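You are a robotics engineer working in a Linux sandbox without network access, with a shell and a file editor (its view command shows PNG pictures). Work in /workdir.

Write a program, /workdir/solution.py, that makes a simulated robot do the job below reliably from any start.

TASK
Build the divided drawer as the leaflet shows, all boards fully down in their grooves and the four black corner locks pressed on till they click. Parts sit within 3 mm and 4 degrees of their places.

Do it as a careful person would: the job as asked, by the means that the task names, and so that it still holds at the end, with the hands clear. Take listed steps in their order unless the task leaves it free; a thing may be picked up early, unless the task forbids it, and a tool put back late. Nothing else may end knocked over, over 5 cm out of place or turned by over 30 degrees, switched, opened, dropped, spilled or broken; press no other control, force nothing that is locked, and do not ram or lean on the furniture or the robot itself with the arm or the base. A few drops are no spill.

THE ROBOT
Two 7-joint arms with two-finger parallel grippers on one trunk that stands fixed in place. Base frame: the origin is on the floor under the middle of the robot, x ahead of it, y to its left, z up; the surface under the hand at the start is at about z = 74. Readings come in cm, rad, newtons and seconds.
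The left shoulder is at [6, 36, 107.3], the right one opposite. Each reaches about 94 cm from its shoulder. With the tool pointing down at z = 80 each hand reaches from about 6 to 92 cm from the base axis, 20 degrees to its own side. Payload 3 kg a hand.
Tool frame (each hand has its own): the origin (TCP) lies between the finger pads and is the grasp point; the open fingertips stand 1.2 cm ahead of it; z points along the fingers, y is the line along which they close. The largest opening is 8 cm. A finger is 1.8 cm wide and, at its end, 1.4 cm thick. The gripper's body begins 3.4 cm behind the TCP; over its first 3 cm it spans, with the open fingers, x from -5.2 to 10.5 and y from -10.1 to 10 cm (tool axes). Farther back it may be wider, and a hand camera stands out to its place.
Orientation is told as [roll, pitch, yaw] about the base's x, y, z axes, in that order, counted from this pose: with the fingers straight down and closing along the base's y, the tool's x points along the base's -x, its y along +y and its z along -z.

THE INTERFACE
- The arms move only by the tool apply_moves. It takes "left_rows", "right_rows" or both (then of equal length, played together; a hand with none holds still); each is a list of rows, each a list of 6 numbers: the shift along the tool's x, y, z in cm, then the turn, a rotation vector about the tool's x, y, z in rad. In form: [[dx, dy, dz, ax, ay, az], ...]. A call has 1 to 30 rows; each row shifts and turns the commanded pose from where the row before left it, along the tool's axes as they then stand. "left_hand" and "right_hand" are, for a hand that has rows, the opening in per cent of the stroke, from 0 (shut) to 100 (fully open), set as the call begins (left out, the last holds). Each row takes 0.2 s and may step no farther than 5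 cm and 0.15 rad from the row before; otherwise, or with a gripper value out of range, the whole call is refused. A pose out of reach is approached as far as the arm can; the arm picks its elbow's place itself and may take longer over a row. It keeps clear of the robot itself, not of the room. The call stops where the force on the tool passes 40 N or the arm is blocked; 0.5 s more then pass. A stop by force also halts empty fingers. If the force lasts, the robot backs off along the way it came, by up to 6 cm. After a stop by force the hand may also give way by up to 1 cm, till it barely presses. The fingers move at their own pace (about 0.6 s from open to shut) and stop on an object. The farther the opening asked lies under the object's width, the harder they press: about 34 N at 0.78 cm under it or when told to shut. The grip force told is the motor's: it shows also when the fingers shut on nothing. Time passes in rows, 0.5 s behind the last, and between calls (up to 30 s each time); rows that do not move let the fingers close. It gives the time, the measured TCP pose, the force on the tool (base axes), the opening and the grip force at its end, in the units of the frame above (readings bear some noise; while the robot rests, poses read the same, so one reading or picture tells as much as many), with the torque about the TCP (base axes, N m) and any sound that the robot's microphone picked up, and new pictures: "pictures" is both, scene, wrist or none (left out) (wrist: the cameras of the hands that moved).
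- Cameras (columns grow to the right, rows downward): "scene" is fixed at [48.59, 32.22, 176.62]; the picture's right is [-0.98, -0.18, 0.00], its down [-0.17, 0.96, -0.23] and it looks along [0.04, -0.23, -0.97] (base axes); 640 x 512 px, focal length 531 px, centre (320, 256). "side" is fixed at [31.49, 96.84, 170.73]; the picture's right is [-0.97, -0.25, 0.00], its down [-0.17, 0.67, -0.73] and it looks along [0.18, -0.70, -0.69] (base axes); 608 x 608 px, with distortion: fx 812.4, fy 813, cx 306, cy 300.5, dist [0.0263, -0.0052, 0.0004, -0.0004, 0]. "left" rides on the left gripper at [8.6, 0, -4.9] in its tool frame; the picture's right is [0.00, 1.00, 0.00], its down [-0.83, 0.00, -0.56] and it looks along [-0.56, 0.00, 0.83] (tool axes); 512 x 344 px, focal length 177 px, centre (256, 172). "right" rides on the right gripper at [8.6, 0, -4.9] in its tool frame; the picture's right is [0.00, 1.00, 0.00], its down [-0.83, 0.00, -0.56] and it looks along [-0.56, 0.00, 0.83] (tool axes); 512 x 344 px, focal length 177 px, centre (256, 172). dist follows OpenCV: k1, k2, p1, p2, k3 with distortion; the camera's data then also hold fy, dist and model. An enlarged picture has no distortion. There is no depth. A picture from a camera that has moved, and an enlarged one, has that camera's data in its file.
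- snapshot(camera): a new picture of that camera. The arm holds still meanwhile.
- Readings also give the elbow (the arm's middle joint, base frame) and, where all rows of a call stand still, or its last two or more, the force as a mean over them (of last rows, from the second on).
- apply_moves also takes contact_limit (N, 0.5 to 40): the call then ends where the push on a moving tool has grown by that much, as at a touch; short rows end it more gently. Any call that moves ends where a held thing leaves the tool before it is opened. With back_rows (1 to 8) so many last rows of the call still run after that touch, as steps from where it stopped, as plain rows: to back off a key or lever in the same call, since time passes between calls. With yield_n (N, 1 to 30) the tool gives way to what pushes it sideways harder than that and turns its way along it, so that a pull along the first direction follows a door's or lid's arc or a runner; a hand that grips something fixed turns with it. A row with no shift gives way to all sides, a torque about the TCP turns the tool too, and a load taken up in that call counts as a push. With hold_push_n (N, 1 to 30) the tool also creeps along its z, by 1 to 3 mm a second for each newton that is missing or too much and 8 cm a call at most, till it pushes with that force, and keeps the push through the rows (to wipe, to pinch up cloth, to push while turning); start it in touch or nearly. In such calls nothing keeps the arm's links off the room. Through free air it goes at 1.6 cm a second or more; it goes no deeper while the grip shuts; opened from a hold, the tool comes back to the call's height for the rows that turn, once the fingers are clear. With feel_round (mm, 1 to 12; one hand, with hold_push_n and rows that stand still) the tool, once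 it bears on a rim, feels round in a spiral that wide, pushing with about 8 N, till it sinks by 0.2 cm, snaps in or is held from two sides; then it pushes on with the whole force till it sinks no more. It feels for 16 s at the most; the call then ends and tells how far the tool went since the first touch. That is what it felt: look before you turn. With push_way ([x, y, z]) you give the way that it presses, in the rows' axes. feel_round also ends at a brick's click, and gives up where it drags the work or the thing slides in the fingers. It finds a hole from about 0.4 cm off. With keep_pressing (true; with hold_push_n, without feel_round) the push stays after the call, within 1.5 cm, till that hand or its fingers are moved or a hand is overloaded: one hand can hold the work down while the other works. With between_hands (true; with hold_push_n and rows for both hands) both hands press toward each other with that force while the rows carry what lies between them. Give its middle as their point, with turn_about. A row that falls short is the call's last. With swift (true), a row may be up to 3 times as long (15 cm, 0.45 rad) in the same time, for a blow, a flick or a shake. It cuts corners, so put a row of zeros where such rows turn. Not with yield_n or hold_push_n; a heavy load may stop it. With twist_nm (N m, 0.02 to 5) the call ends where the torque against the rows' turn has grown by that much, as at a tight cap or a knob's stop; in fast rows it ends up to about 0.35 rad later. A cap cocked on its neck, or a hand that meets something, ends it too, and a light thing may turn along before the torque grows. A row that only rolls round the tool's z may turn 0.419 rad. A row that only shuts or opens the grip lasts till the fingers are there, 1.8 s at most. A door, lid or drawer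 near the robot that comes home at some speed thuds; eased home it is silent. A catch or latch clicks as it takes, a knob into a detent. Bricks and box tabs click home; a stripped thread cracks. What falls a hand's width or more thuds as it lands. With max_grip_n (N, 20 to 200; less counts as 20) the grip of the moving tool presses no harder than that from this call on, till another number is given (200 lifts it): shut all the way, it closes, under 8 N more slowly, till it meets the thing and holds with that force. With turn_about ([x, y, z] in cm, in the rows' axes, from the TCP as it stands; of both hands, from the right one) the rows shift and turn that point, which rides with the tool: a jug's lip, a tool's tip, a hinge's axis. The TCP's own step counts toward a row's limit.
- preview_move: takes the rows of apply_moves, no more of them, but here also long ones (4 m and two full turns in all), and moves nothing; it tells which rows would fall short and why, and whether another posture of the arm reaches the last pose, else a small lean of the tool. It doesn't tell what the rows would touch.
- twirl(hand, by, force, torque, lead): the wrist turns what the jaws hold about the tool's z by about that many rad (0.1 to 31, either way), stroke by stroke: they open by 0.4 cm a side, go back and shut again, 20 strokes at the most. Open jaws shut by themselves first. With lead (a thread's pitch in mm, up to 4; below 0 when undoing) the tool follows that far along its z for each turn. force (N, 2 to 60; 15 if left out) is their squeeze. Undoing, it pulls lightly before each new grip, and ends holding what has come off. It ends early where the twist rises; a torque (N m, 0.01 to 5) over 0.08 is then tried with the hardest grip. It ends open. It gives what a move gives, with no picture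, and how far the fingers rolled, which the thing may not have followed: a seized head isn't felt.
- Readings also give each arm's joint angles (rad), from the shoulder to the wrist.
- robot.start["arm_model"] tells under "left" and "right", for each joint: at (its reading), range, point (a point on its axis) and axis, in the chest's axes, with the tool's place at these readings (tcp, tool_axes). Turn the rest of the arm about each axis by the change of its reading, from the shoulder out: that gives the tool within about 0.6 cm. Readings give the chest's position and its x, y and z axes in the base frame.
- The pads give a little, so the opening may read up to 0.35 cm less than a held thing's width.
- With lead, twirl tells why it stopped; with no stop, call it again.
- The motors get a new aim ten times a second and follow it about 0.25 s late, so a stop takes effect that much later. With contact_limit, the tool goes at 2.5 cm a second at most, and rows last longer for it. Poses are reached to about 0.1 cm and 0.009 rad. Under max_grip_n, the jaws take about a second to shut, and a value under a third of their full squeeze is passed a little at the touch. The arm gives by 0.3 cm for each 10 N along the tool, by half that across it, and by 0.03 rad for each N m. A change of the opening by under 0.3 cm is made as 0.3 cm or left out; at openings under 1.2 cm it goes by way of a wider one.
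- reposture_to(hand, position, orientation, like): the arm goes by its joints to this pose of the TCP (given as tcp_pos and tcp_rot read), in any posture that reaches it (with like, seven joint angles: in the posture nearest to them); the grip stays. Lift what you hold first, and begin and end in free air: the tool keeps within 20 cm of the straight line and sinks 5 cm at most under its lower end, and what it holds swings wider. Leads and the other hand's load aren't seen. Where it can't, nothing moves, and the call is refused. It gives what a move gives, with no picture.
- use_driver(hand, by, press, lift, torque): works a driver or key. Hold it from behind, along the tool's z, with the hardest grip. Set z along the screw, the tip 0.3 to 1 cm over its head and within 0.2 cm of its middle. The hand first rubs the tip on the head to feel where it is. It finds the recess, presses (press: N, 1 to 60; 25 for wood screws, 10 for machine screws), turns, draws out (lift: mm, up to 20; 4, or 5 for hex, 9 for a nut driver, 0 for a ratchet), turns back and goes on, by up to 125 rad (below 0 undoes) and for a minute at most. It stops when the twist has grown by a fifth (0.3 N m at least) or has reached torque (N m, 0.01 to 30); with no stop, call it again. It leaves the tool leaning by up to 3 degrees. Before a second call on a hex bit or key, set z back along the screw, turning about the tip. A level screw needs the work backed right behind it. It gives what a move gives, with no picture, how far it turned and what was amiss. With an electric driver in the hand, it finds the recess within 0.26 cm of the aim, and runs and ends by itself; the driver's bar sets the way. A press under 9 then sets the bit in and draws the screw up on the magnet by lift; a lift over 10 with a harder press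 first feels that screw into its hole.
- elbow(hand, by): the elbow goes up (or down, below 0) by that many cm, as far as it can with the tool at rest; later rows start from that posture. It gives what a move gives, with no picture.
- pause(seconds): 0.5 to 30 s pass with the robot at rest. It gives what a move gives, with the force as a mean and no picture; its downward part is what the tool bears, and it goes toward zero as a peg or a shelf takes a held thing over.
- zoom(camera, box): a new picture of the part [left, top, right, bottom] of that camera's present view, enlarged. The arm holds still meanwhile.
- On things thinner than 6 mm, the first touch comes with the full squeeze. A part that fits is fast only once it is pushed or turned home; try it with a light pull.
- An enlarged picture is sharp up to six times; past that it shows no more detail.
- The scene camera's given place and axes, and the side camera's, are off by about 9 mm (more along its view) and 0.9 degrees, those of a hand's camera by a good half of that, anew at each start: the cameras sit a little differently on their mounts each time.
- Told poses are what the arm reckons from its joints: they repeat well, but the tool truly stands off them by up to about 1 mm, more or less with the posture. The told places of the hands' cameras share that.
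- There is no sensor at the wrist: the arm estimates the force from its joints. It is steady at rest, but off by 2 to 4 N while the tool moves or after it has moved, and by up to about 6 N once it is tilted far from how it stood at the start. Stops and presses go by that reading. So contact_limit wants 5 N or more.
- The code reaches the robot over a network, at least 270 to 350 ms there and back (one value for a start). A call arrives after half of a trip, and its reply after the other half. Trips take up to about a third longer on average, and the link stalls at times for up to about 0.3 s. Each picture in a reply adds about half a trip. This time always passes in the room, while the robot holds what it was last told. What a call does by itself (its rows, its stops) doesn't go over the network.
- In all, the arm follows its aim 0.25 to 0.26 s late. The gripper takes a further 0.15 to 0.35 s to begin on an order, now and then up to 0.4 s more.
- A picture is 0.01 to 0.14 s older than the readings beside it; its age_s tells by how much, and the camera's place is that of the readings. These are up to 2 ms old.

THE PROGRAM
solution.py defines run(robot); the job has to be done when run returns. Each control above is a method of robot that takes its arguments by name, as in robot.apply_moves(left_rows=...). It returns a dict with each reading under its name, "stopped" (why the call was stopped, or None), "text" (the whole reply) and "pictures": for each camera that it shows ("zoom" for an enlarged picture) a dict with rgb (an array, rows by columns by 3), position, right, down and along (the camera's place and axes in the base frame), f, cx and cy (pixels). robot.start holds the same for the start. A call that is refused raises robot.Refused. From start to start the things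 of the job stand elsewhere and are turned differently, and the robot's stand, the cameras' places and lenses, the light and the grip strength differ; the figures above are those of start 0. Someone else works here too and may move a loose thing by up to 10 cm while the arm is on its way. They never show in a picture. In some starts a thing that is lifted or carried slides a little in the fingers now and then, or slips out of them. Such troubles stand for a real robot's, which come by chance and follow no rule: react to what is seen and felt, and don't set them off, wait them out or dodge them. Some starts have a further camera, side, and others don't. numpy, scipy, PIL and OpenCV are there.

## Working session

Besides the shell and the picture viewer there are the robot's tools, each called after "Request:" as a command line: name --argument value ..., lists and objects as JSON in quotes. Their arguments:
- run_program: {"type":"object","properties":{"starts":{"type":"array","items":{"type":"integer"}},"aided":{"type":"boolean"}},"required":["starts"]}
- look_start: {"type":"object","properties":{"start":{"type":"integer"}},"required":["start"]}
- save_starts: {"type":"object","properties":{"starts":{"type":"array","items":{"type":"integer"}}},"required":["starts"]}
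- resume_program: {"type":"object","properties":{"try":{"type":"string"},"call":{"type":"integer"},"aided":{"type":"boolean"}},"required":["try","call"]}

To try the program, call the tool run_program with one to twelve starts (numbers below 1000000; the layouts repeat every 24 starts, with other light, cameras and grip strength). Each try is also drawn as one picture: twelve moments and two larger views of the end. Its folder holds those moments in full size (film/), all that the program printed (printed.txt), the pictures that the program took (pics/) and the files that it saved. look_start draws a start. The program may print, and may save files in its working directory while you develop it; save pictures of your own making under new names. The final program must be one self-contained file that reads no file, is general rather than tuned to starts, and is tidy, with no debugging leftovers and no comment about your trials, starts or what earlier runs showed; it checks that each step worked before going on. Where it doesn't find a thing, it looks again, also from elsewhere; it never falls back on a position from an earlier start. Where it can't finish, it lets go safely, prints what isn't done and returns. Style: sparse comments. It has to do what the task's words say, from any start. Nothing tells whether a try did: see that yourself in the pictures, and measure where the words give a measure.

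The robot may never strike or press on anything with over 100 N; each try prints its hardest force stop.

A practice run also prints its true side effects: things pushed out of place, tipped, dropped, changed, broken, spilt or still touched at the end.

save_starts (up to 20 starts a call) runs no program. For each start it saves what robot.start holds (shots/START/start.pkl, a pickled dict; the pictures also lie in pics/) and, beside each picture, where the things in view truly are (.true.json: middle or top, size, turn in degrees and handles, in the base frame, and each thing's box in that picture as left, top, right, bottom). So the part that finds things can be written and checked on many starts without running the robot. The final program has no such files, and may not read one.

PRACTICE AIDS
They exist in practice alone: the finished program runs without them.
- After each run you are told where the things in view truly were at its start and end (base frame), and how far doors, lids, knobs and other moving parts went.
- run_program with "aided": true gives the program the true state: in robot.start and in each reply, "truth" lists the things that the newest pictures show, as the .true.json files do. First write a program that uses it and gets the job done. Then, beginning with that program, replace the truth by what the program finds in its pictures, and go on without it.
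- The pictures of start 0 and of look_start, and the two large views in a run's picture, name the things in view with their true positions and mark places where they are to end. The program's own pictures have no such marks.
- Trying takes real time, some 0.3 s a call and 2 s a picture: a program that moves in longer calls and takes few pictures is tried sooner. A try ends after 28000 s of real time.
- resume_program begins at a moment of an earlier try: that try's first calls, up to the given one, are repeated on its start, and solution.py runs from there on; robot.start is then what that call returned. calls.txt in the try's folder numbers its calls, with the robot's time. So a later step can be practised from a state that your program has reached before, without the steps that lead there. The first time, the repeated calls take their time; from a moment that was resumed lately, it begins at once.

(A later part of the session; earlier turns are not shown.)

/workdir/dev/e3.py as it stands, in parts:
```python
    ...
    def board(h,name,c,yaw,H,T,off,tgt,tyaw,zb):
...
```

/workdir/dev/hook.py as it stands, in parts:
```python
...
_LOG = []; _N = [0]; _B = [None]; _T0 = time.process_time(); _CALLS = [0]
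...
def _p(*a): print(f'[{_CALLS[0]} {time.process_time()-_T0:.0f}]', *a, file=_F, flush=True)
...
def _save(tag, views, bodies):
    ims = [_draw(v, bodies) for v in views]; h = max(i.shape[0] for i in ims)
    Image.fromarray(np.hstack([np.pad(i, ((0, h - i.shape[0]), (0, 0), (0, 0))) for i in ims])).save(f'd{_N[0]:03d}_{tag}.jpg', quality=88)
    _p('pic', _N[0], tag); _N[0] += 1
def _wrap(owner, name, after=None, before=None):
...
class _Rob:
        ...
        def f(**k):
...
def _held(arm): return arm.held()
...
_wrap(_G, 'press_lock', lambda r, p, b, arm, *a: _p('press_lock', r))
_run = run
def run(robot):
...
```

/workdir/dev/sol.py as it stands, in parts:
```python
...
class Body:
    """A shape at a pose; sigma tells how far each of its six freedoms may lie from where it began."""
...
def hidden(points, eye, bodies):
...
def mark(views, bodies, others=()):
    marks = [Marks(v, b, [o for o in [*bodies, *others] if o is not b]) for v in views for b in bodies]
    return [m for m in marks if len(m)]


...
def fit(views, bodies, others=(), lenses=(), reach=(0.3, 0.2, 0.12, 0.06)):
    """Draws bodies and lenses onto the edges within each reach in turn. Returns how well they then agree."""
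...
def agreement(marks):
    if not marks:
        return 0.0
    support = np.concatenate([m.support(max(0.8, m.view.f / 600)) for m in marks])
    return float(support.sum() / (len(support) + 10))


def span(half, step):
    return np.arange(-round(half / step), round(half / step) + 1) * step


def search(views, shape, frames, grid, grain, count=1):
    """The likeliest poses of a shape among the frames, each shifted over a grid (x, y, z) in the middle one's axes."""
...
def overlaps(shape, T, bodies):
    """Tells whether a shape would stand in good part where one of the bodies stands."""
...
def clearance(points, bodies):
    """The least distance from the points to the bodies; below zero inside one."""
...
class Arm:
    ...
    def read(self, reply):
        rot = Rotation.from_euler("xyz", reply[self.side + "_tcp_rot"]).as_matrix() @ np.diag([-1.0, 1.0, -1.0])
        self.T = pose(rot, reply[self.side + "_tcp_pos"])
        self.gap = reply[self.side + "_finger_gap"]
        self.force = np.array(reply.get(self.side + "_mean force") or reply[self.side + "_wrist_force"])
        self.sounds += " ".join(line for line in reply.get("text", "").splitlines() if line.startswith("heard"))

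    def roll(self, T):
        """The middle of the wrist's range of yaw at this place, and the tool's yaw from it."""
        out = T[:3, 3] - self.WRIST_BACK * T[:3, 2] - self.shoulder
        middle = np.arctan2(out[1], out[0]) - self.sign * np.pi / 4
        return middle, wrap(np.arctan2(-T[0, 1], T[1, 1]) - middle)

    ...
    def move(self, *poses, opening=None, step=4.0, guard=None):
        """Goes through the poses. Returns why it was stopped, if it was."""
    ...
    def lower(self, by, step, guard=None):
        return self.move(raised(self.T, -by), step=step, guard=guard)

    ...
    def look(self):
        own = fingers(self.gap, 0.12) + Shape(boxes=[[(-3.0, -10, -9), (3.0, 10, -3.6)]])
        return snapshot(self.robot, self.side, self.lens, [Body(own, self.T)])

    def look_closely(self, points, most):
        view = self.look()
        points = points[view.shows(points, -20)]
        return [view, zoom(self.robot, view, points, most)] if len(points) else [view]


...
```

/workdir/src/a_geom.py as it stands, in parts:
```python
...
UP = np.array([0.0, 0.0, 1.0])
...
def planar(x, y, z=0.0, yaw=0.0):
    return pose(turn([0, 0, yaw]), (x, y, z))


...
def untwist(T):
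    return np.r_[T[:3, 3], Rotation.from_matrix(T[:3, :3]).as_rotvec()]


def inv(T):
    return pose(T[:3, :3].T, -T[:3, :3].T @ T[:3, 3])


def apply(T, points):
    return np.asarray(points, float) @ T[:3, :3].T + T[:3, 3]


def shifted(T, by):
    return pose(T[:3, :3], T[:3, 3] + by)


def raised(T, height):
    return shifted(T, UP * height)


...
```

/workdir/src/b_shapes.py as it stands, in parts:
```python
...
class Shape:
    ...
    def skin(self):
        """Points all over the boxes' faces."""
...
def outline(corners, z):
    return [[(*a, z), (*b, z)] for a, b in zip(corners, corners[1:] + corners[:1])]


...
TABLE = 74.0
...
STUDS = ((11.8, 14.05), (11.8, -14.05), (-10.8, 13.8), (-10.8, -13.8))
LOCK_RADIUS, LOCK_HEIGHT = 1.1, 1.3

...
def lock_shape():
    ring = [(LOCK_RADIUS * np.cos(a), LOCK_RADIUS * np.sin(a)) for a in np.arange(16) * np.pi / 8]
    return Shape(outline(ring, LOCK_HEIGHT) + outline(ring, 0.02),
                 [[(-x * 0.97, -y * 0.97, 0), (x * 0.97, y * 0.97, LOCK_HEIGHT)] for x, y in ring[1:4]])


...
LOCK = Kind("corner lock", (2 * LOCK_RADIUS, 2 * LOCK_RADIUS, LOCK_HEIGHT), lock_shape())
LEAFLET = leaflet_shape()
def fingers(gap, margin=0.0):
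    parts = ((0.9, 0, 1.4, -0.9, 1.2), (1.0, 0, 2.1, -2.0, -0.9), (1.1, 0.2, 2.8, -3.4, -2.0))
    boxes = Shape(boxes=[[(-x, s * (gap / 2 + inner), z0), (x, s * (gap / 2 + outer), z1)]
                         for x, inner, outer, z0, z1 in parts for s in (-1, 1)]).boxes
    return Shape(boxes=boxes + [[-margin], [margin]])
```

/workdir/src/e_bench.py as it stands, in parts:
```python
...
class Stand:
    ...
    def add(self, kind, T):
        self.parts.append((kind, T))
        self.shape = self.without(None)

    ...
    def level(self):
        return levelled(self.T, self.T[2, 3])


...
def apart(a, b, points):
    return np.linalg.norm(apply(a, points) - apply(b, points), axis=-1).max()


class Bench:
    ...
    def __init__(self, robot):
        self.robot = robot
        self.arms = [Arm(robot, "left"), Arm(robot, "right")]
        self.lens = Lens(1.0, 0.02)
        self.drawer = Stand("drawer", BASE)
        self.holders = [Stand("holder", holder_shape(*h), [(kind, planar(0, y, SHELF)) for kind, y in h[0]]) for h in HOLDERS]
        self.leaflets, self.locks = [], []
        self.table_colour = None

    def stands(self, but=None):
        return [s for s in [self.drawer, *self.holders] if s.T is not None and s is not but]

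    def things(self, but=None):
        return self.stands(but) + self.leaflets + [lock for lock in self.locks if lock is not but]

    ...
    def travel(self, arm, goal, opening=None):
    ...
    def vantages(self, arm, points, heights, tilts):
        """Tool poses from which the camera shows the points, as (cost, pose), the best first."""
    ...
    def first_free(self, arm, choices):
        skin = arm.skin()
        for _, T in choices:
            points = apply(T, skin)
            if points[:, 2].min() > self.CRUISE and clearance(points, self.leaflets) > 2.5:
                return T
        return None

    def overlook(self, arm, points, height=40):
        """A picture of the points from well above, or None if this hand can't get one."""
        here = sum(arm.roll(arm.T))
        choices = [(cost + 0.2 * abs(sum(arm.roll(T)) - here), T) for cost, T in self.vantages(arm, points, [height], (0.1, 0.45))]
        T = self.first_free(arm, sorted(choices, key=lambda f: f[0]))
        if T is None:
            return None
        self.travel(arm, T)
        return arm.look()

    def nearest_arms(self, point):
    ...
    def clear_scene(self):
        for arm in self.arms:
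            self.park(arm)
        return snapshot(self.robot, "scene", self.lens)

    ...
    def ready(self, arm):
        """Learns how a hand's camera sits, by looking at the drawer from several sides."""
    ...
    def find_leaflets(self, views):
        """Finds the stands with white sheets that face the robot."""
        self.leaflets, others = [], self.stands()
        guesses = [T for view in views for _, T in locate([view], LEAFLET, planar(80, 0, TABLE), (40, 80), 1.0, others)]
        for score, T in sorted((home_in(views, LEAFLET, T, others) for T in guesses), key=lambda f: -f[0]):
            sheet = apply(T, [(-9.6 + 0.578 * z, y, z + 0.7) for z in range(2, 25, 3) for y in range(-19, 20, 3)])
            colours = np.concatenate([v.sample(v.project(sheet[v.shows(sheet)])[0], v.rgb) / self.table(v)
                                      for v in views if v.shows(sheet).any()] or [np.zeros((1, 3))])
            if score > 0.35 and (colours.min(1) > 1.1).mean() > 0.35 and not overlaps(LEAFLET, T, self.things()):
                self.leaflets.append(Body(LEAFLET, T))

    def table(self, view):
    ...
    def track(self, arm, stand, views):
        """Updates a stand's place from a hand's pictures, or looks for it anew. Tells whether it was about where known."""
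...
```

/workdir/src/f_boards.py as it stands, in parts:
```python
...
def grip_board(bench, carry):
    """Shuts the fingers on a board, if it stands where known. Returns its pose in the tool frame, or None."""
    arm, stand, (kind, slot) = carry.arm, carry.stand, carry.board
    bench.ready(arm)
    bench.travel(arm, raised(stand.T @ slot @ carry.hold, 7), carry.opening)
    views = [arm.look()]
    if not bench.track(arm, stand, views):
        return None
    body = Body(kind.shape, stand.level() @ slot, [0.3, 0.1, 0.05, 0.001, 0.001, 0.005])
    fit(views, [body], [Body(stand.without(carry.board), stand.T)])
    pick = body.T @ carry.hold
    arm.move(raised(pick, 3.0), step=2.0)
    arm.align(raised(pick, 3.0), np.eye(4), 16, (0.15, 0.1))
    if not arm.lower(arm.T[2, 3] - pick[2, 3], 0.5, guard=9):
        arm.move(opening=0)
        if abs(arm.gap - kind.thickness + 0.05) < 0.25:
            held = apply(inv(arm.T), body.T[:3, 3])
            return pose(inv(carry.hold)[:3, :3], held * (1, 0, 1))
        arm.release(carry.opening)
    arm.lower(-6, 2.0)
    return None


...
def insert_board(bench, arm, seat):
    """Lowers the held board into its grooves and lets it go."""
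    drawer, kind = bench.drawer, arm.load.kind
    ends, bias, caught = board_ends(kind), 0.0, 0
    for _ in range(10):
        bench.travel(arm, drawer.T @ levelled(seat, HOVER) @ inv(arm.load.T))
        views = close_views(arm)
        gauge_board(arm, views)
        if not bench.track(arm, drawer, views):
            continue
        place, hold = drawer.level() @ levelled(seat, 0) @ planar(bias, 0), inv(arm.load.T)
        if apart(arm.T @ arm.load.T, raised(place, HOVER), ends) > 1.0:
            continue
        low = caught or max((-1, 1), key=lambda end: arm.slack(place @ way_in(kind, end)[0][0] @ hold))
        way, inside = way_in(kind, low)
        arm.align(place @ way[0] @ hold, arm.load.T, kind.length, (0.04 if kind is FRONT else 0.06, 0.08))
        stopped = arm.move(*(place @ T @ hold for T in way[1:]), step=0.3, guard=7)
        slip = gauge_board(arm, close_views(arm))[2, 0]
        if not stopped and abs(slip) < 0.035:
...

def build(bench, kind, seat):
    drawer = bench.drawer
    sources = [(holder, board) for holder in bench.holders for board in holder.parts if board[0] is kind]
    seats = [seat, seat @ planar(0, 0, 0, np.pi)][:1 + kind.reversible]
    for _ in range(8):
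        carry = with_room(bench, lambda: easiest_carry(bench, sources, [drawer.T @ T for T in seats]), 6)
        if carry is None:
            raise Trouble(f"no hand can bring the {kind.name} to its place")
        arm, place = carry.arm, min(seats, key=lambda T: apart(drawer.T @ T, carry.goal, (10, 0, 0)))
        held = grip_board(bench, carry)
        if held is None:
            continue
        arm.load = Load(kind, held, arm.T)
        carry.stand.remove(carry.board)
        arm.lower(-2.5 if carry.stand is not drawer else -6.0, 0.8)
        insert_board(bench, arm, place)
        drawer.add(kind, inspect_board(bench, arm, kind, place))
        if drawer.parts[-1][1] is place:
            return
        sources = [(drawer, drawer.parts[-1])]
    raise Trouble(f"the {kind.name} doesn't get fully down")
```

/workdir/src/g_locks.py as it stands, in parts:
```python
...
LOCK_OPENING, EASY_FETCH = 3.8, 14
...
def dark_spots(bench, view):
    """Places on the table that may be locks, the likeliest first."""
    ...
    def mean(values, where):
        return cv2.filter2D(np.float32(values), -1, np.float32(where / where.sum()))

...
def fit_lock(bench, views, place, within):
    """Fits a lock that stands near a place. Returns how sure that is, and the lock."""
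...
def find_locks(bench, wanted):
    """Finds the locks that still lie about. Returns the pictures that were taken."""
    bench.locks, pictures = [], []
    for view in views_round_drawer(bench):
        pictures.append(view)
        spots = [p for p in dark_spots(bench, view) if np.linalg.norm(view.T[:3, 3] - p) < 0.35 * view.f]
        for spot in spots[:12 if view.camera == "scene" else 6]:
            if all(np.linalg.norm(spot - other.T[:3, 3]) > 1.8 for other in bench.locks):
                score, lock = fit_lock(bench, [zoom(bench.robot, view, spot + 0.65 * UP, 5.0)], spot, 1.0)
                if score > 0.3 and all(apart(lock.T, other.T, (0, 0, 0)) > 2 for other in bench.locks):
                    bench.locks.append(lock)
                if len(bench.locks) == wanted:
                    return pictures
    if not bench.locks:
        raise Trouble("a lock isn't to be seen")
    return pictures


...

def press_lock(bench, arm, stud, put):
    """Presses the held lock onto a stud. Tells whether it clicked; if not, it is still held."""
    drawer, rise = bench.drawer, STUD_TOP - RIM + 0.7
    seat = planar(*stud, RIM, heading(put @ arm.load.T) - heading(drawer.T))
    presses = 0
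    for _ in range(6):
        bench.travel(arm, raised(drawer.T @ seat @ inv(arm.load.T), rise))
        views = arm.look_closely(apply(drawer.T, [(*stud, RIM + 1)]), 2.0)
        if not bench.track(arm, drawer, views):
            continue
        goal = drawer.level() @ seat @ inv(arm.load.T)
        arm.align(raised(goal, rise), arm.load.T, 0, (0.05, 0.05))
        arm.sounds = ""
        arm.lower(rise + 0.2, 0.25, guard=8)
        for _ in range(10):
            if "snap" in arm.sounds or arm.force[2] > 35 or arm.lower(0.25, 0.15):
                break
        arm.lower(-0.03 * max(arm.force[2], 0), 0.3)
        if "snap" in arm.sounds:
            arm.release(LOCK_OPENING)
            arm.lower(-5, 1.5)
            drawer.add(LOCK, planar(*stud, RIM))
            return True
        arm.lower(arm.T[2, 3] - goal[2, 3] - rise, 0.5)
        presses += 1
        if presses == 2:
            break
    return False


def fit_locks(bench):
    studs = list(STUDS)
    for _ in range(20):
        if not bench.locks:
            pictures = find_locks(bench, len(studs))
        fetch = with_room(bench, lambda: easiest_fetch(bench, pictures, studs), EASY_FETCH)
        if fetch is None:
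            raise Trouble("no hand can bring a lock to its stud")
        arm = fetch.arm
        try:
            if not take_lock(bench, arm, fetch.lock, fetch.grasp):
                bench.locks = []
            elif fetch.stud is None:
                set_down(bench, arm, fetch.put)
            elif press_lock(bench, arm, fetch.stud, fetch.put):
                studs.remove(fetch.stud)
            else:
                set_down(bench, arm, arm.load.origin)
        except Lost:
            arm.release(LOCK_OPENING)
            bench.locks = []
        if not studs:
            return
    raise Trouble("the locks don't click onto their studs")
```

View /workdir/pics/a.png

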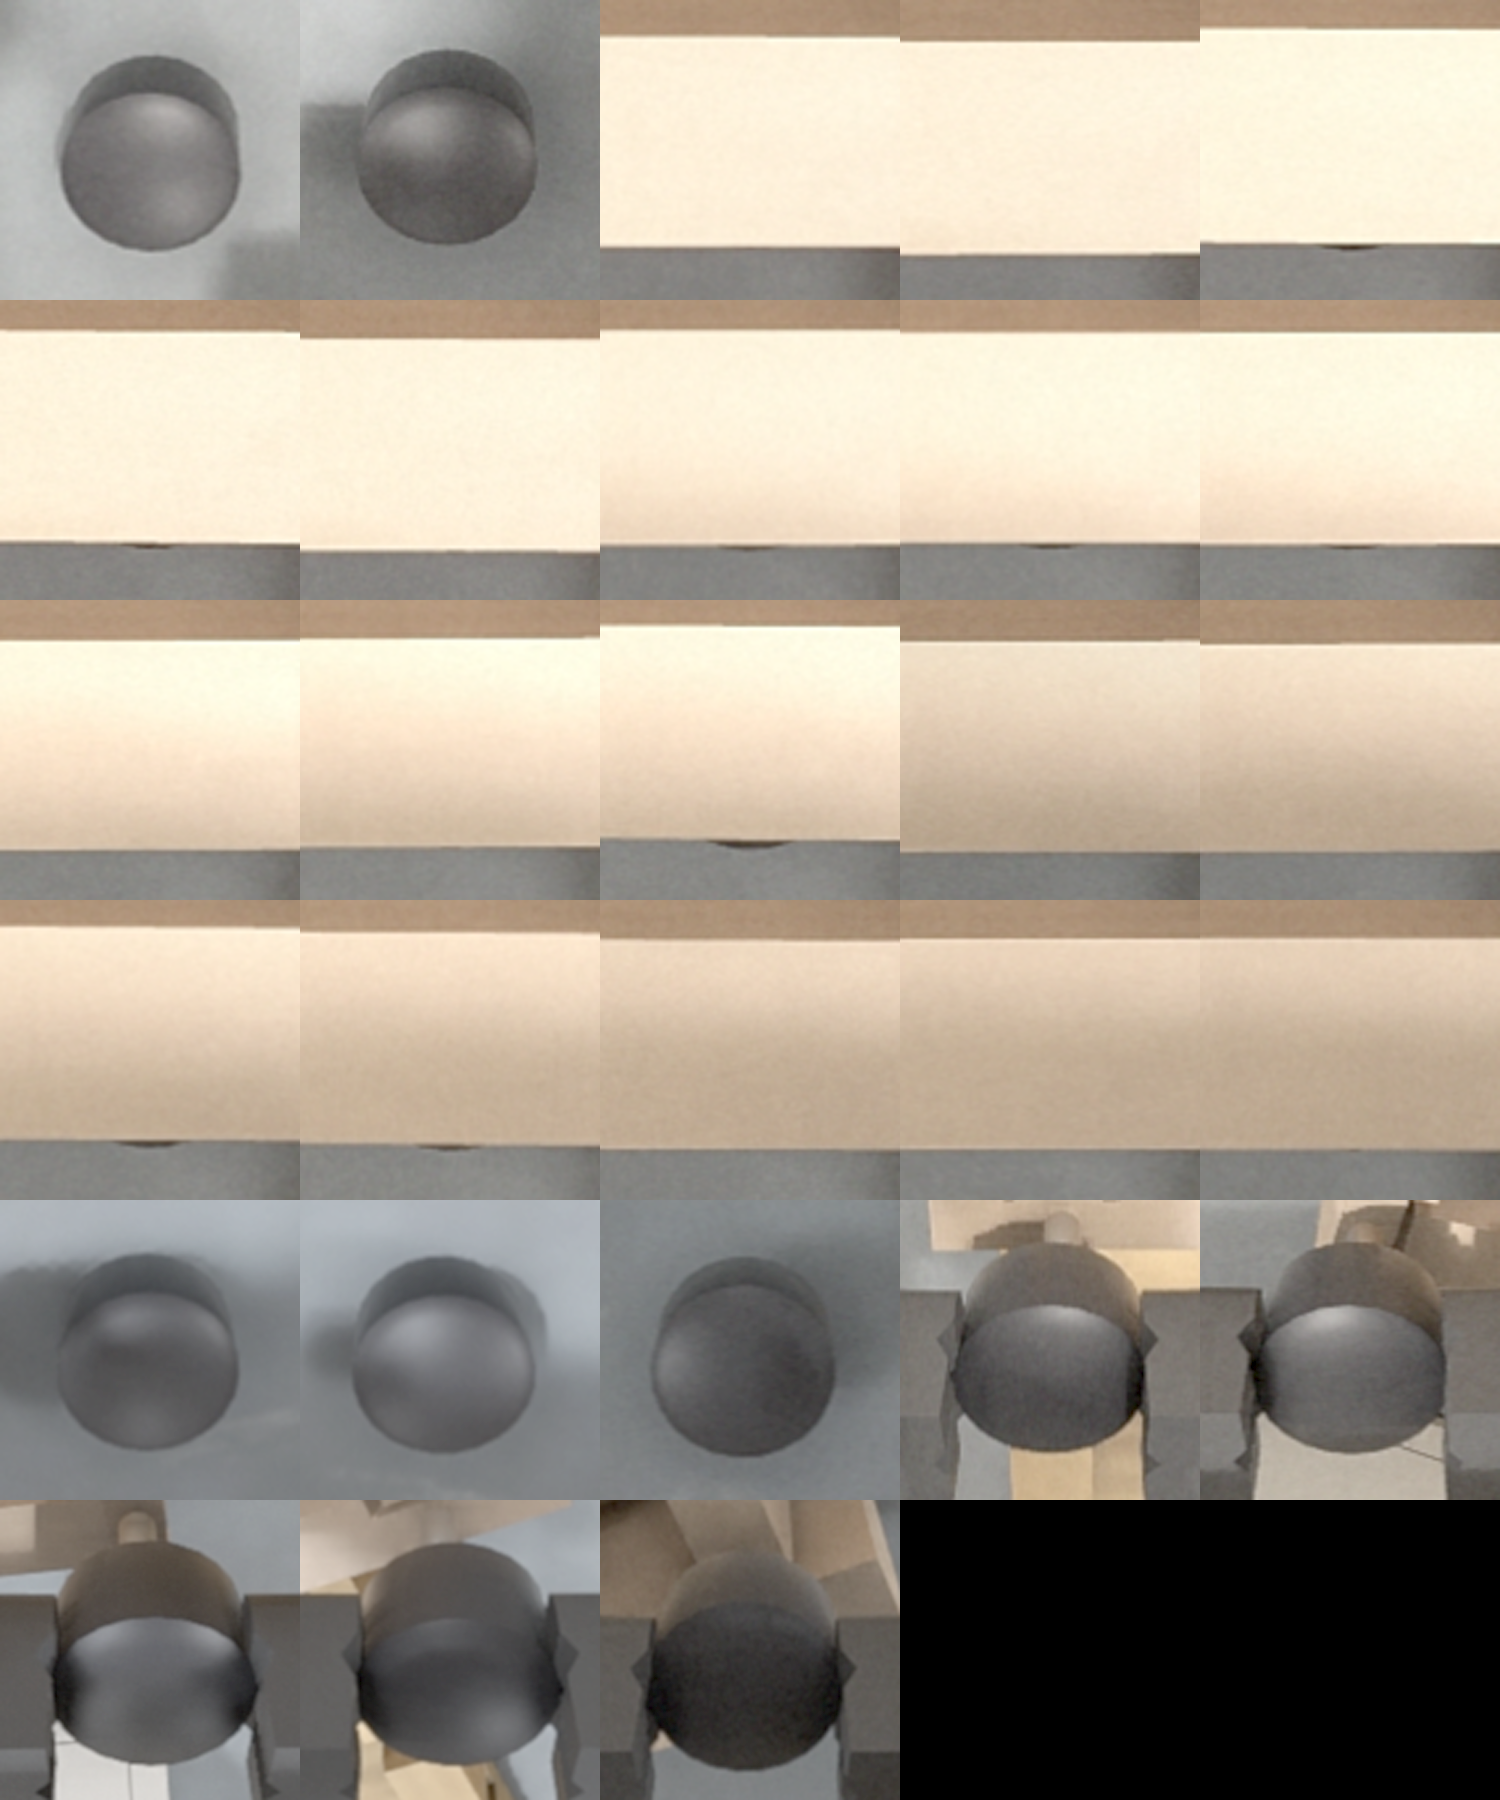

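```bash
cd /workdir; python3 - <<'EOF'
s=open('src/b_shapes.py').read()
s=s.replace("outline(ring, LOCK_HEIGHT) + outline(ring, 0.02)","outline(ring, LOCK_HEIGHT) + outline(ring, 0.16)").replace("LOCK_RADIUS, LOCK_HEIGHT = 1.1, 1.3","LOCK_RADIUS, LOCK_HEIGHT = 1.1, 1.25")
open('src/b_shapes.py','w').write(s)

s=open('src/e_bench.py').read()
s=s.replace('planar(80, 0, TABLE), (40, 80), 1.0, others)','planar(80, 0, TABLE), (40, 80), 1.3, others)')
s=s.replace('''            if score > 0.35 and (colours.min(1) > 1.1).mean() > 0.35 and not overlaps(LEAFLET, T, self.things()):
                self.leaflets.append(Body(LEAFLET, T))
''','''            room = min(clearance(apply(other.T, other.shape.skin()), [Body(LEAFLET, T)]) for other in others + self.leaflets)
            if score > 0.35 and (colours.min(1) > 1.1).mean() > 0.35 and room > -0.3:
                self.leaflets.append(Body(LEAFLET, T))
''')
s=s.replace('''    def overlook(self, arm, points, height=40):
        """A picture of the points from well above, or None if this hand can't get one."""
        here = sum(arm.roll(arm.T))
        choices = [(cost + 0.2 * abs(sum(arm.roll(T)) - here), T) for cost, T in self.vantages(arm, points, [height], (0.1, 0.45))]
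        T = self.first_free(arm, sorted(choices, key=lambda f: f[0]))
        if T is None:
            return None
        self.travel(arm, T)
        return arm.look()
''','''    def lookout(self, arm, points, height, yaw, screens=()):
        """A pose near this yaw from which the camera shows the points past the screens, or None."""
        choices = [(cost + 0.2 * abs(sum(arm.roll(T)) - yaw), T) for cost, T in self.vantages(arm, points, [height], (0.1, 0.45))
                   if not hidden(points, (T @ arm.eye.T)[:3, 3], screens).any()]
        return self.first_free(arm, sorted(choices, key=lambda f: f[0]))

    def overlook(self, arm, points, height=40):
        """A picture of the points from well above, or None if this hand can't get one."""
        T = self.lookout(arm, points, height, sum(arm.roll(arm.T)))
        if T is None:
            return None
        self.travel(arm, T)
        return arm.look()
''')
s=s.replace("        self.leaflets, self.locks = [], []\n","        self.leaflets, self.locks, self.misses = [], [], []\n")
open('src/e_bench.py','w').write(s)

s=open('src/g_locks.py').read()
s=s.replace('''        spots = [p for p in dark_spots(bench, view) if np.linalg.norm(view.T[:3, 3] - p) < 0.35 * view.f]
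''','''        spots = [p for p in dark_spots(bench, view) if np.linalg.norm(view.T[:3, 3] - p) < 0.35 * view.f
                 and sum(np.linalg.norm(p - miss) < 1.5 for miss in bench.misses) < 3]
''')
s=s.replace('''    bench.ready(arm)
    bench.travel(arm, raised(grasp, 6), LOCK_OPENING)
    score, found = fit_lock(bench, arm.look_closely(apply(lock.T, [0.6 * UP]), 2.5), lock.T[:3, 3], 1.2)
    if score < 0.45 * arm.lens.quality:
        return False
    grasp = shifted(grasp, found.T[:3, 3] - lock.T[:3, 3])
    arm.move(raised(grasp, 2.2), step=1.5)
''','''    bench.ready(arm)
    rim, screens = apply(lock.T, LOCK.shape.edges[:16, 0]), bench.stands() + bench.leaflets
    above, found = raised(grasp, 6), lock
    if hidden(rim, (above @ arm.eye.T)[:3, 3], screens).any():
        above = bench.lookout(arm, rim, 20, sum(arm.roll(grasp)), screens)
    if above is not None:
        bench.travel(arm, above, LOCK_OPENING)
        score, found = fit_lock(bench, arm.look_closely(rim, 3.0), lock.T[:3, 3], 1.2)
        if score < 0.45 * arm.lens.quality:
            return False
    grasp = shifted(grasp, found.T[:3, 3] - lock.T[:3, 3])
    if apart(arm.T, raised(grasp, 6), np.eye(3) * 10) > 2.5:
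        bench.travel(arm, raised(grasp, 6), LOCK_OPENING)
    arm.move(raised(grasp, 2.2), step=1.5)
''')
s=s.replace('''def press_lock(''','''def gauge_lock(arm, views):
    """Measures whether the lock has slid in the fingers."""
    known = arm.T @ arm.load.T
    found = []
    for guess in [known] + search(views, LOCK.shape, [known], (span(0.8, 0.1), [0], span(0.8, 0.1)), 0.1, 2):
        body = Body(LOCK.shape, guess, [0.05, 0.03, 0.05, 0.002, 0.05, 0.002])
        score = fit(views, [body], reach=(0.15, 0.12, 0.08, 0.06))
        found.append((score - 0.15 * apart(body.T, known, (0, 0, 0)), body.T[:3, 3]))
    slide = max(found, key=lambda f: f[0])[1] - known[:3, 3]
    if np.linalg.norm(slide) > 0.15:
        arm.load.T = inv(arm.T) @ shifted(known, slide)


def press_lock(''')
s=s.replace('''        if not bench.track(arm, drawer, views):
            continue
        goal = drawer.level()''','''        gauge_lock(arm, views)
        if not bench.track(arm, drawer, views):
            continue
        goal = drawer.level()''')
s=s.replace('''fetch.lock, fetch.grasp):
                bench.locks = []''','''fetch.lock, fetch.grasp):
                bench.misses.append(fetch.lock.T[:3, 3])
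                bench.locks = []''')
open('src/g_locks.py','w').write(s)

s=open('src/f_boards.py').read()
s=s.replace('''        arm.lower(-2.5 if carry.stand is not drawer else -6.0, 0.8)
        insert_board(bench, arm, place)
''','''        try:
            arm.lower(-2.5 if carry.stand is not drawer else -6.0, 0.8)
            insert_board(bench, arm, place)
        except Lost:
            recover(bench, arm, carry)
            sources = [(carry.stand, carry.stand.parts[-1])]
            continue
''')
s=s.replace('''def build(''','''def recover(bench, arm, carry):
    carry.stand.add(*carry.board)


def build(''')
open('src/f_boards.py','w').write(s)

s=open('dev/hook.py').read()
s=s.replace("_run = run",'''def _gl(r, p, arm, views):
    d = untwist(inv(p) @ arm.load.T)[:3]; _p('gauge_lock', d, round(agreement(mark(views, _held(arm))), 2), 'gap', arm.gap)
_wrap(_G, 'gauge_lock', _gl, lambda arm, views: arm.load.T.copy())
def _truth(c):
    tr = _LOG[-1]['truth']; tr = tr['things'] if isinstance(tr, dict) else tr or []
    for t in tr:
        if np.linalg.norm(np.array(t['centre'][:2]) - c[:2]) < 14 and 'holder' not in t['name']: _p('   truth', t['name'], t['centre'], 'yaw', t['yaw'], 'tilt', t['tilt'], t['foot_top_z'])
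def _rec0(b, arm, carry):
    c = (arm.T @ inv(carry.hold))[:3, 3]; _p('SLIPPED', carry.board[0].name, 'board at', c, 'from', (carry.stand.T @ carry.board[1])[:3, 3])
    pts = np.array([[c[0] + a, c[1] + e, TABLE] for a in (-14, 14) for e in (-14, 14)]); y = sum(arm.roll(arm.T))
    arm.lower(-8, 3)
    for dy in (1.5, -1.5, 0):
        T = b.lookout(arm, pts, 30, y + dy * 1.0)
        if T is not None: b.travel(arm, T); _save('slip', [arm.look()], b.stands())
    _truth(c); _save('slip', [b.clear_scene()], b.stands())
_wrap(_G, 'recover', None, _rec0)
_run = run''')
open('dev/hook.py','w').write(s)
EOF
dev/build.sh hook.py; timeout 500 python3 dev/plan.py "[3,8,11,12,22]"
```

```text
1667 solution.py
3 l4.9/0.33(5) r4.9/0.33(16) r4.7/0.33(5) r4.7/0.33(14) r4.7/0.33(5) r3.3/0.33(17) r3.3/0.33(17) r3.3/0.33(19)
    r[21, -25]>3 t0.20(10.9,5.7) c1 r[-19, -21]>0 t0.35(6.9,16.5) c1 r[-11, -37]>1 t0.20(18.4,22.6) c1 l[-18, -6]>2 t0.20(5.0,20.1) c1 11
8 r4.9/0.33(6) l4.9/0.33(7) l4.7/0.33(11) l4.7/0.33(11) r4.7/0.33(6) r3.3/0.33(5) r3.3/0.15(7) r3.3/0.15(6)
    l[-18, -14]>1 t0.35(4.9,3.9) c2 r[-20, -28]>0 t0.35(14.3,4.4) c2 r[8, -37]>3 t0.70(0.9,12.0) c7 r[12, -30]>2 t0.60(0.3,19.0) c12 5
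11 l4.9/0.15(5) l4.9/0.33(7) l4.7/0.33(13) l4.7/0.33(10) l4.7/0.33(5) r3.3/-0.20(9) r3.3/-0.20(8) r3.3/-0.20(6)
    l[-18, -25]>1 t0.20(5.5,4.9) c1 r[-19, -36]>0 t0.70(5.3,4.4) c3 r[0, -35]>2 t0.60(3.6,12.6) c2 SLIDE4.0 l[26, -17]>3 t0.70(0.8,6.2) c8 14
12 l4.9/0.33(6) SLIDE4.0 l4.9/-0.20(2) l4.7/0.33(10) l4.7/0.33(9) r4.7/-0.20(5) r3.3/0.33(7) r3.3/0.33(6) r3.3/0.33(4)
    r[-18, -28]>1 t0.35(25.1,4.6) c2 l[-17, -14]>0 t0.20(12.4,3.8) c2 l[-16, -8]>2 t0.20(14.0,11.4) c1 r[15, -32]>3 t0.35(3.9,13.1) c4 19
22 l4.9/0.33(8) SLIDE4.0 r-3.3/0.45(3) r4.7/0.33(7) l4.7/0.15(6) l4.7/-0.20(4) r3.3/0.33(7) r3.3/0.33(7) r3.3/0.33(5)
    l[-18, -9]>0 t0.35(11.0,3.7) c3 r[-16, -30]>1 t0.20(25.5,4.6) c2 r[3, -36]>3 t0.20(9.3,10.8) c1 r[20, -33]>2 t0.70(1.0,6.1) c6 6
```

Request:
run_program --starts '[1,8,11,12,22,4,17,20]' --aided true

```text
start 1: the program ran to its end; ended at 97 s after 29 calls; force stops 0; side effects: none; picture: runs/018_start1/film.png
truly, at the start (base frame, cm): drawer front middle [65.6, 36.4, 77.6], turned -180.0 degrees; drawer back middle [65.6, 30.8, 77.2], turned -180.0 degrees; long divider middle [65.6, 27.1, 76.8], turned 0.0 degrees; long divider middle [65.6, 23.7, 76.8], turned 0.0 degrees; long divider middle [61.8, -15.5, 76.8], turned -4.0 degrees; short divider middle [61.6, -19.0, 76.8], turned -4.0 degrees; short divider middle [61.4, -22.4, 76.8], turned -4.0 degrees; short divider middle [61.2, -25.9, 76.8], turned -4.0 degrees; corner lock middle [44.5, -23.5, 74.6], turned -20.0 degrees; corner lock middle [74.0, -31.8, 74.6], turned 89.0 degrees; corner lock middle [80.9, -17.5, 74.6], turned -122.0 degrees; corner lock middle [84.9, -11.0, 74.6], turned 97.0 degrees; narrow board holder middle [61.5, -20.7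, 74.9], turned -94.0 degrees; blue valve middle [73.0, -38.5, 76.7], turned -90.0 degrees; drawer base middle [63.3, 3.6, 77.4], turned -90.0 degrees; wide board holder middle [65.6, 29.6, 74.9], turned -90.0 degrees
truly, at the end (base frame, cm): drawer front middle [65.6, 36.4, 77.6], turned -180.0 degrees; drawer back middle [65.6, 30.8, 77.2], turned -180.0 degrees; long divider middle [65.6, 27.1, 76.8], turned 0.0 degrees; long divider middle [65.6, 23.7, 76.8], turned 0.0 degrees; long divider middle [61.8, -15.5, 76.8], turned -4.0 degrees; short divider middle [61.6, -19.0, 76.8], turned -4.0 degrees; short divider middle [61.4, -22.4, 76.8], turned -4.0 degrees; short divider middle [61.2, -25.9, 76.8], turned -4.0 degrees; corner lock middle [44.5, -23.5, 74.6], turned -20.0 degrees; corner lock middle [74.0, -31.8, 74.6], turned 89.0 degrees; corner lock middle [80.9, -17.5, 74.6], turned -122.0 degrees; corner lock middle [84.9, -11.0, 74.6], turned 97.0 degrees
Not done: the left camera doesn't show the drawer clearly. Parts not fitted: {'front': 1, 'back': 1, 'long divider': 3, 'short divider': 3, 'corner lock': 4}

start 8: the program ran to its end; ended at 606 s after 249 calls; force stops 0; side effects: none; picture: runs/018_start8/film.png
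truly, at the start (base frame, cm): drawer front middle [35.7, 29.9, 77.6], turned -136.0 degrees; drawer back middle [39.6, 25.9, 77.2], turned -136.0 degrees; long divider middle [42.2, 23.2, 76.8], turned 44.0 degrees; long divider middle [44.6, 20.8, 76.8], turned 44.0 degrees; long divider middle [70.8, -9.1, 76.8], turned 45.0 degrees; short divider middle [73.3, -11.6, 76.8], turned 45.0 degrees; short divider middle [75.8, -14.0, 76.8], turned 45.0 degrees; short divider middle [78.3, -16.5, 76.8], turned 45.0 degrees; corner lock middle [65.4, -25.8, 74.6], turned 127.0 degrees; corner lock middle [88.8, -4.8, 74.6], turned 93.0 degrees; corner lock middle [56.4, -14.9, 74.6], turned 82.0 degrees; corner lock middle [91.2, -12.0, 74.6], turned 12.0 degrees; narrow board holder middle [74.6, -12.8, 74.9], turned -45.0 degrees; wide board holder middle [40.5, 25.0, 74.9], turned -46.0 degrees; drawer base middle [59.9, 8.4, 77.4], turned -45.0 degrees; blue valve middle [96.6, -14.4, 76.7], turned -45.0 degrees
truly, at the end (base frame, cm): drawer front middle [50.2, -1.4, 77.1], turned -45.0 degrees; drawer back middle [67.8, 16.4, 77.5], turned -45.0 degrees; long divider middle [59.5, 8.0, 77.1], turned 135.0 degrees; long divider middle [55.5, 4.0, 77.1], turned -45.0 degrees; long divider middle [63.4, 12.0, 77.1], turned 135.0 degrees; short divider middle [64.2, 3.4, 77.1], turned 45.0 degrees; short divider middle [59.5, 8.1, 77.1], turned 46.0 degrees; short divider middle [54.8, 12.7, 77.1], turned 45.0 degrees; corner lock middle [77.7, 6.6, 80.9], turned -66.0 degrees; corner lock middle [88.8, -4.8, 74.6], turned 93.0 degrees; corner lock middle [57.8, 26.2, 80.9], turned -177.0 degrees; corner lock middle [61.7, -9.4, 80.9], turned 121.0 degrees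; jack table middle [30.4, 79.9, 75.0], slid to -0.0 (shut 0.0, open 30.0)
truly, parts that move: jack table slides from 0 (shut) to 300 (open) mm: -0 at the start, -0 to -0 on the way, -0 at the end; jack crank turns from 0 (shut) to 5400 (open) degrees: -0 at the start, -0 to -0 on the way, -0 at the end
Not done: no hand can bring a lock to its stud. Parts not fitted: {'corner lock': 1}

start 11: the program ran to its end; ended at 322 s after 132 calls; force stops 0; side effects: none; picture: runs/018_start11/film.png
truly, at the start (base frame, cm): drawer front middle [36.6, 36.4, 77.6], turned -134.0 degrees; drawer back middle [40.7, 32.5, 77.2], turned -134.0 degrees; long divider middle [43.4, 30.0, 76.8], turned 46.0 degrees; long divider middle [45.8, 27.6, 76.8], turned 46.0 degrees; long divider middle [71.4, -0.4, 76.8], turned 49.0 degrees; short divider middle [74.0, -2.7, 76.8], turned 49.0 degrees; short divider middle [76.7, -5.0, 76.8], turned 49.0 degrees; short divider middle [79.3, -7.3, 76.8], turned 49.0 degrees; corner lock middle [64.0, -15.5, 74.6], turned -151.0 degrees; corner lock middle [87.0, 18.9, 74.6], turned -2.0 degrees; corner lock middle [84.8, -9.8, 74.6], turned -45.0 degrees; corner lock middle [71.4, -24.3, 74.6], turned 140.0 degrees; wide board holder middle [41.6, 31.7, 74.9], turned -44.0 degrees; drawer leaflet middle [75.4, 44.0, 87.3], turned -58.0 degrees; drawer base middle [59.9, 15.5, 77.4], turned -45.0 degrees
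truly, at the end (base frame, cm): drawer front middle [50.1, 5.8, 77.1], turned -45.0 degrees; drawer back middle [67.9, 23.3, 77.5], turned -45.0 degrees; long divider middle [59.4, 15.0, 77.1], turned 135.0 degrees; long divider middle [55.5, 11.0, 77.1], turned -45.0 degrees; long divider middle [71.4, -0.4, 76.8], turned 49.0 degrees; short divider middle [74.0, -2.7, 76.8], turned 49.0 degrees; short divider middle [76.7, -5.0, 76.8], turned 49.0 degrees; short divider middle [79.3, -7.3, 76.8], turned 49.0 degrees; corner lock middle [64.0, -15.5, 74.6], turned -151.0 degrees; corner lock middle [87.0, 18.9, 74.6], turned -2.0 degrees; corner lock middle [84.8, -9.8, 74.6], turned -45.0 degrees; corner lock middle [71.4, -24.3, 74.6], turned 140.0 degrees; jack crank middle [20.4, 77.0, 72.5], turned to -0.0 degrees (shut 0.0, open 5400.0); jack table middle [30.4, 87.0, 75.0], slid to -0.0 (shut 0.0, open 30.0)
truly, parts that move: jack crank turns from 0 (shut) to 5400 (open) degrees: -0 at the start, -0 to -0 on the way, -0 at the end; jack table slides from 0 (shut) to 300 (open) mm: -0 at the start, -0 to -0 on the way, -0 at the end
Not done: the left hand doesn't get to its place. Parts not fitted: {'long divider': 1, 'short divider': 3, 'corner lock': 4}

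start 12: the program ran to its end; ended at 761 s after 320 calls; force stops 1, the hardest at 40 N; side effects: none; picture: runs/018_start12/film.png
truly, at the start (base frame, cm): drawer front middle [73.2, 35.9, 77.6], turned 178.0 degrees; drawer back middle [73.0, 30.2, 77.2], turned 178.0 degrees; long divider middle [72.9, 26.5, 76.8], turned -2.0 degrees; long divider middle [72.8, 23.1, 76.8], turned -2.0 degrees; long divider middle [69.3, -18.5, 76.8], turned 6.0 degrees; short divider middle [69.7, -22.0, 76.8], turned 6.0 degrees; short divider middle [70.1, -25.5, 76.8], turned 6.0 degrees; short divider middle [70.5, -29.0, 76.8], turned 6.0 degrees; corner lock middle [56.7, -4.2, 74.6], turned -129.0 degrees; corner lock middle [54.2, -24.6, 74.6], turned -76.0 degrees; corner lock middle [55.1, -10.5, 74.6], turned -130.0 degrees; corner lock middle [87.6, -28.9, 74.6], turned 125.0 degrees; narrow board holder middle [69.9, -23.8, 74.9], turned -84.0 degrees; wide board holder middle [73.0, 29.0, 74.9], turned -92.0 degrees; blue valve middle [83.0, -38.5, 76.7], turned -90.0 degrees; blue valve middle [83.0, -44.5, 76.7], turned -90.0 degrees
truly, at the end (base frame, cm): drawer front middle [59.2, 3.7, 77.1], turned -90.0 degrees; drawer back middle [84.0, 3.9, 77.5], turned -90.0 degrees; long divider middle [72.2, 3.8, 77.1], turned -90.0 degrees; long divider middle [66.6, 3.8, 77.1], turned -90.0 degrees; long divider middle [77.8, 3.9, 77.1], turned -90.0 degrees; short divider middle [72.2, -2.7, 77.1], turned 1.0 degrees; short divider middle [72.2, 3.8, 77.1], turned 0.0 degrees; short divider middle [72.2, 10.5, 77.1], turned 1.0 degrees; corner lock middle [84.0, 17.9, 80.9], turned -143.0 degrees; corner lock middle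 [84.1, -10.1, 80.9], turned 119.0 degrees; corner lock middle [61.5, -10.0, 80.9], turned 31.0 degrees; corner lock middle [61.4, 17.6, 80.9], turned 107.0 degrees

start 22: the program ran to its end; ended at 336 s after 133 calls; force stops 0; side effects: none; picture: runs/018_start22/film.png
truly, at the start (base frame, cm): drawer front middle [71.5, 24.8, 77.6], turned 180.0 degrees; drawer back middle [71.5, 19.1, 77.2], turned 180.0 degrees; long divider middle [71.4, 15.4, 76.8], turned 0.0 degrees; long divider middle [71.4, 12.0, 76.8], turned 0.0 degrees; long divider middle [75.7, -25.5, 76.8], turned -6.0 degrees; short divider middle [75.3, -28.9, 76.8], turned -6.0 degrees; short divider middle [75.0, -32.4, 76.8], turned -6.0 degrees; short divider middle [74.7, -35.9, 76.8], turned -6.0 degrees; corner lock middle [56.9, -36.4, 74.6], turned -136.0 degrees; corner lock middle [54.3, -15.4, 74.6], turned 75.0 degrees; corner lock middle [75.8, -41.9, 74.6], turned -84.0 degrees; corner lock middle [92.1, -39.5, 74.6], turned 165.0 degrees; wide board holder middle [71.4, 17.9, 74.9], turned -90.0 degrees; narrow board holder middle [75.2, -30.7, 74.9], turned -96.0 degrees; drawer base middle [73.2, -6.4, 77.4], turned -90.0 degrees; drawer leaflet middle [98.9, 5.9, 87.3], turned -88.0 degrees
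truly, at the end (base frame, cm): drawer front middle [55.5, -6.3, 77.1], turned -90.0 degrees; drawer back middle [80.4, -6.3, 77.5], turned -90.0 degrees; long divider middle [71.4, 15.6, 76.8], turned 0.0 degrees; long divider middle [68.7, -6.8, 79.8], turned -90.0 degrees; long divider middle [63.0, -6.3, 77.1], turned 90.0 degrees; short divider middle [75.3, -28.9, 76.8], turned -6.0 degrees; short divider middle [75.0, -32.4, 76.8], turned -6.0 degrees; short divider middle [74.7, -35.9, 76.8], turned -6.0 degrees; corner lock middle [56.9, -36.4, 74.6], turned -136.0 degrees; corner lock middle [54.3, -15.4, 74.6], turned 75.0 degrees; corner lock middle [75.8, -41.9, 74.6], turned -84.0 degrees; corner lock middle [92.1, -39.5, 74.6], turned 165.0 degrees
truly, parts that move: jack crank turns from 0 (shut) to 5400 (open) degrees: -0 at the start, -0 to -0 on the way, -0 at the end
Not done: no hand can bring the long divider to its place. Parts not fitted: {'long divider': 1, 'short divider': 3, 'corner lock': 4}

start 4: the program ran to its end; ended at 229 s after 112 calls; force stops 0; side effects: none; picture: runs/018_start4/film.png
truly, at the start (base frame, cm): drawer front middle [48.1, -9.9, 77.6], turned -179.0 degrees; drawer back middle [48.2, -15.5, 77.2], turned -179.0 degrees; long divider middle [48.3, -19.2, 76.8], turned 1.0 degrees; long divider middle [48.4, -22.6, 76.8], turned 1.0 degrees; long divider middle [47.1, -61.2, 76.8], turned -4.0 degrees; short divider middle [46.9, -64.7, 76.8], turned -4.0 degrees; short divider middle [46.7, -68.2, 76.8], turned -4.0 degrees; short divider middle [46.5, -71.7, 76.8], turned -4.0 degrees; corner lock middle [31.5, -73.5, 74.6], turned -13.0 degrees; corner lock middle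 [64.2, -65.7, 74.6], turned 115.0 degrees; corner lock middle [30.6, -43.9, 74.6], turned 0.0 degrees; corner lock middle [65.2, -49.1, 74.6], turned -162.0 degrees; drawer base middle [48.2, -41.4, 77.4], turned -90.0 degrees; wide board holder middle [48.2, -16.7, 74.9], turned -89.0 degrees; narrow board holder middle [46.8, -66.4, 74.9], turned -94.0 degrees
truly, at the end (base frame, cm): drawer front middle [48.0, -9.9, 77.6], turned -179.0 degrees; drawer back middle [48.2, -15.6, 77.2], turned -179.0 degrees; long divider middle [48.3, -19.3, 76.8], turned 1.0 degrees; long divider middle [48.4, -22.7, 76.8], turned 1.0 degrees; long divider middle [47.1, -61.2, 76.8], turned -4.0 degrees; short divider middle [46.9, -64.7, 76.8], turned -4.0 degrees; short divider middle [46.7, -68.2, 76.8], turned -4.0 degrees; short divider middle [46.5, -71.7, 76.8], turned -4.0 degrees; corner lock middle [31.5, -73.5, 74.6], turned -13.0 degrees; corner lock middle [64.2, -65.7, 74.6], turned 115.0 degrees; corner lock middle [30.6, -43.9, 74.6], turned 0.0 degrees; corner lock middle [65.2, -49.1, 74.6], turned -162.0 degrees
Not done: the front doesn't go into its grooves. Parts not fitted: {'front': 1, 'back': 1, 'long divider': 3, 'short divider': 3, 'corner lock': 4}

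start 17: the program ran to its end; ended at 889 s after 341 calls; force stops 0; side effects: none; picture: runs/018_start17/film.png
truly, at the start (base frame, cm): drawer front middle [44.8, 31.0, 77.6], turned -137.0 degrees; drawer back middle [48.7, 26.9, 77.2], turned -137.0 degrees; long divider middle [51.2, 24.2, 76.8], turned 43.0 degrees; long divider middle [53.5, 21.7, 76.8], turned 43.0 degrees; long divider middle [75.1, -9.8, 76.8], turned 46.0 degrees; short divider middle [77.6, -12.2, 76.8], turned 46.0 degrees; short divider middle [80.2, -14.6, 76.8], turned 46.0 degrees; short divider middle [82.7, -17.0, 76.8], turned 46.0 degrees; corner lock middle [55.5, -14.7, 74.6], turned -52.0 degrees; corner lock middle [52.7, -9.9, 74.6], turned -150.0 degrees; corner lock middle [90.3, -17.5, 74.6], turned -26.0 degrees; corner lock middle [70.5, -28.8, 74.6], turned 123.0 degrees; wide board holder middle [49.5, 26.0, 74.9], turned -47.0 degrees; drawer base middle [63.4, 4.9, 77.4], turned -45.0 degrees; narrow board holder middle [78.9, -13.4, 74.9], turned -44.0 degrees; drawer leaflet middle [90.1, 21.9, 87.3], turned -46.0 degrees
truly, at the end (base frame, cm): drawer front middle [56.3, -2.0, 77.1], turned -46.0 degrees; drawer back middle [74.2, 15.3, 77.5], turned -46.0 degrees; long divider middle [65.6, 7.1, 77.1], turned -46.0 degrees; long divider middle [61.6, 3.2, 77.1], turned -46.0 degrees; long divider middle [69.7, 10.9, 77.1], turned 134.0 degrees; short divider middle [70.2, 2.3, 77.1], turned 44.0 degrees; short divider middle [65.7, 7.1, 77.1], turned 44.0 degrees; short divider middle [61.0, 11.8, 77.1], turned 44.0 degrees; corner lock middle [67.5, -10.4, 80.9], turned -121.0 degrees; corner lock middle [64.4, 25.3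, 80.9], turned 13.0 degrees; corner lock middle [90.3, -17.5, 74.6], turned -26.0 degrees; corner lock middle [83.9, 5.2, 80.9], turned -74.0 degrees; jack crank middle [23.9, 66.4, 72.5], turned to -0.0 degrees (shut 0.0, open 5400.0); jack table middle [33.9, 76.4, 75.0], slid to -0.0 (shut 0.0, open 30.0)
truly, parts that move: jack crank turns from 0 (shut) to 5400 (open) degrees: -0 at the start, -0 to -0 on the way, -0 at the end; jack table slides from 0 (shut) to 300 (open) mm: -0 at the start, -0 to -0 on the way, -0 at the end
Not done: no hand can bring a lock to its stud. Parts not fitted: {'corner lock': 1}

start 20: the program ran to its end; ended at 670 s after 286 calls; force stops 0; side effects: none; picture: runs/018_start20/film.png
truly, at the start (base frame, cm): drawer front middle [67.8, 30.1, 77.6], turned -180.0 degrees; drawer back middle [67.9, 24.4, 77.2], turned -180.0 degrees; long divider middle [67.9, 20.7, 76.8], turned 0.0 degrees; long divider middle [67.9, 17.3, 76.8], turned 0.0 degrees; long divider middle [67.1, -20.4, 76.8], turned 5.0 degrees; short divider middle [67.4, -23.9, 76.8], turned 5.0 degrees; short divider middle [67.7, -27.4, 76.8], turned 5.0 degrees; short divider middle [68.0, -30.9, 76.8], turned 5.0 degrees; corner lock middle [52.1, -30.1, 74.6], turned -161.0 degrees; corner lock middle [51.0, -3.0, 74.6], turned 2.0 degrees; corner lock middle [86.0, -35.1, 74.6], turned 104.0 degrees; corner lock middle [54.3, -35.8, 74.6], turned 116.0 degrees; narrow board holder middle [67.6, -25.6, 74.9], turned -85.0 degrees; wide board holder middle [67.9, 23.2, 74.9], turned -90.0 degrees; drawer base middle [68.3, -1.4, 77.4], turned -90.0 degrees; blue valve middle [78.0, -43.5, 76.7], turned -90.0 degrees
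truly, at the end (base frame, cm): drawer front middle [54.5, -1.6, 77.1], turned -90.0 degrees; drawer back middle [79.6, -1.6, 77.5], turned -90.0 degrees; long divider middle [67.8, -1.6, 77.1], turned -90.0 degrees; long divider middle [62.2, -1.6, 77.1], turned -90.0 degrees; long divider middle [73.4, -1.6, 77.1], turned -90.0 degrees; short divider middle [67.8, -8.2, 77.1], turned 0.0 degrees; short divider middle [67.8, -1.5, 77.1], turned 0.0 degrees; short divider middle [67.8, 5.0, 77.1], turned 0.0 degrees; corner lock middle [79.5, -15.6, 80.9], turned 85.0 degrees; corner lock middle [57.0, 12.2, 80.9], turned -88.0 degrees; corner lock middle [56.9, -15.4, 80.9], turned 164.0 degrees; corner lock middle [79.6, 12.4, 80.9], turned 17.0 degrees
truly, parts that move: jack crank turns from 0 (shut) to 5400 (open) degrees: -0 at the start, -0 to -0 on the way, -0 at the end
```

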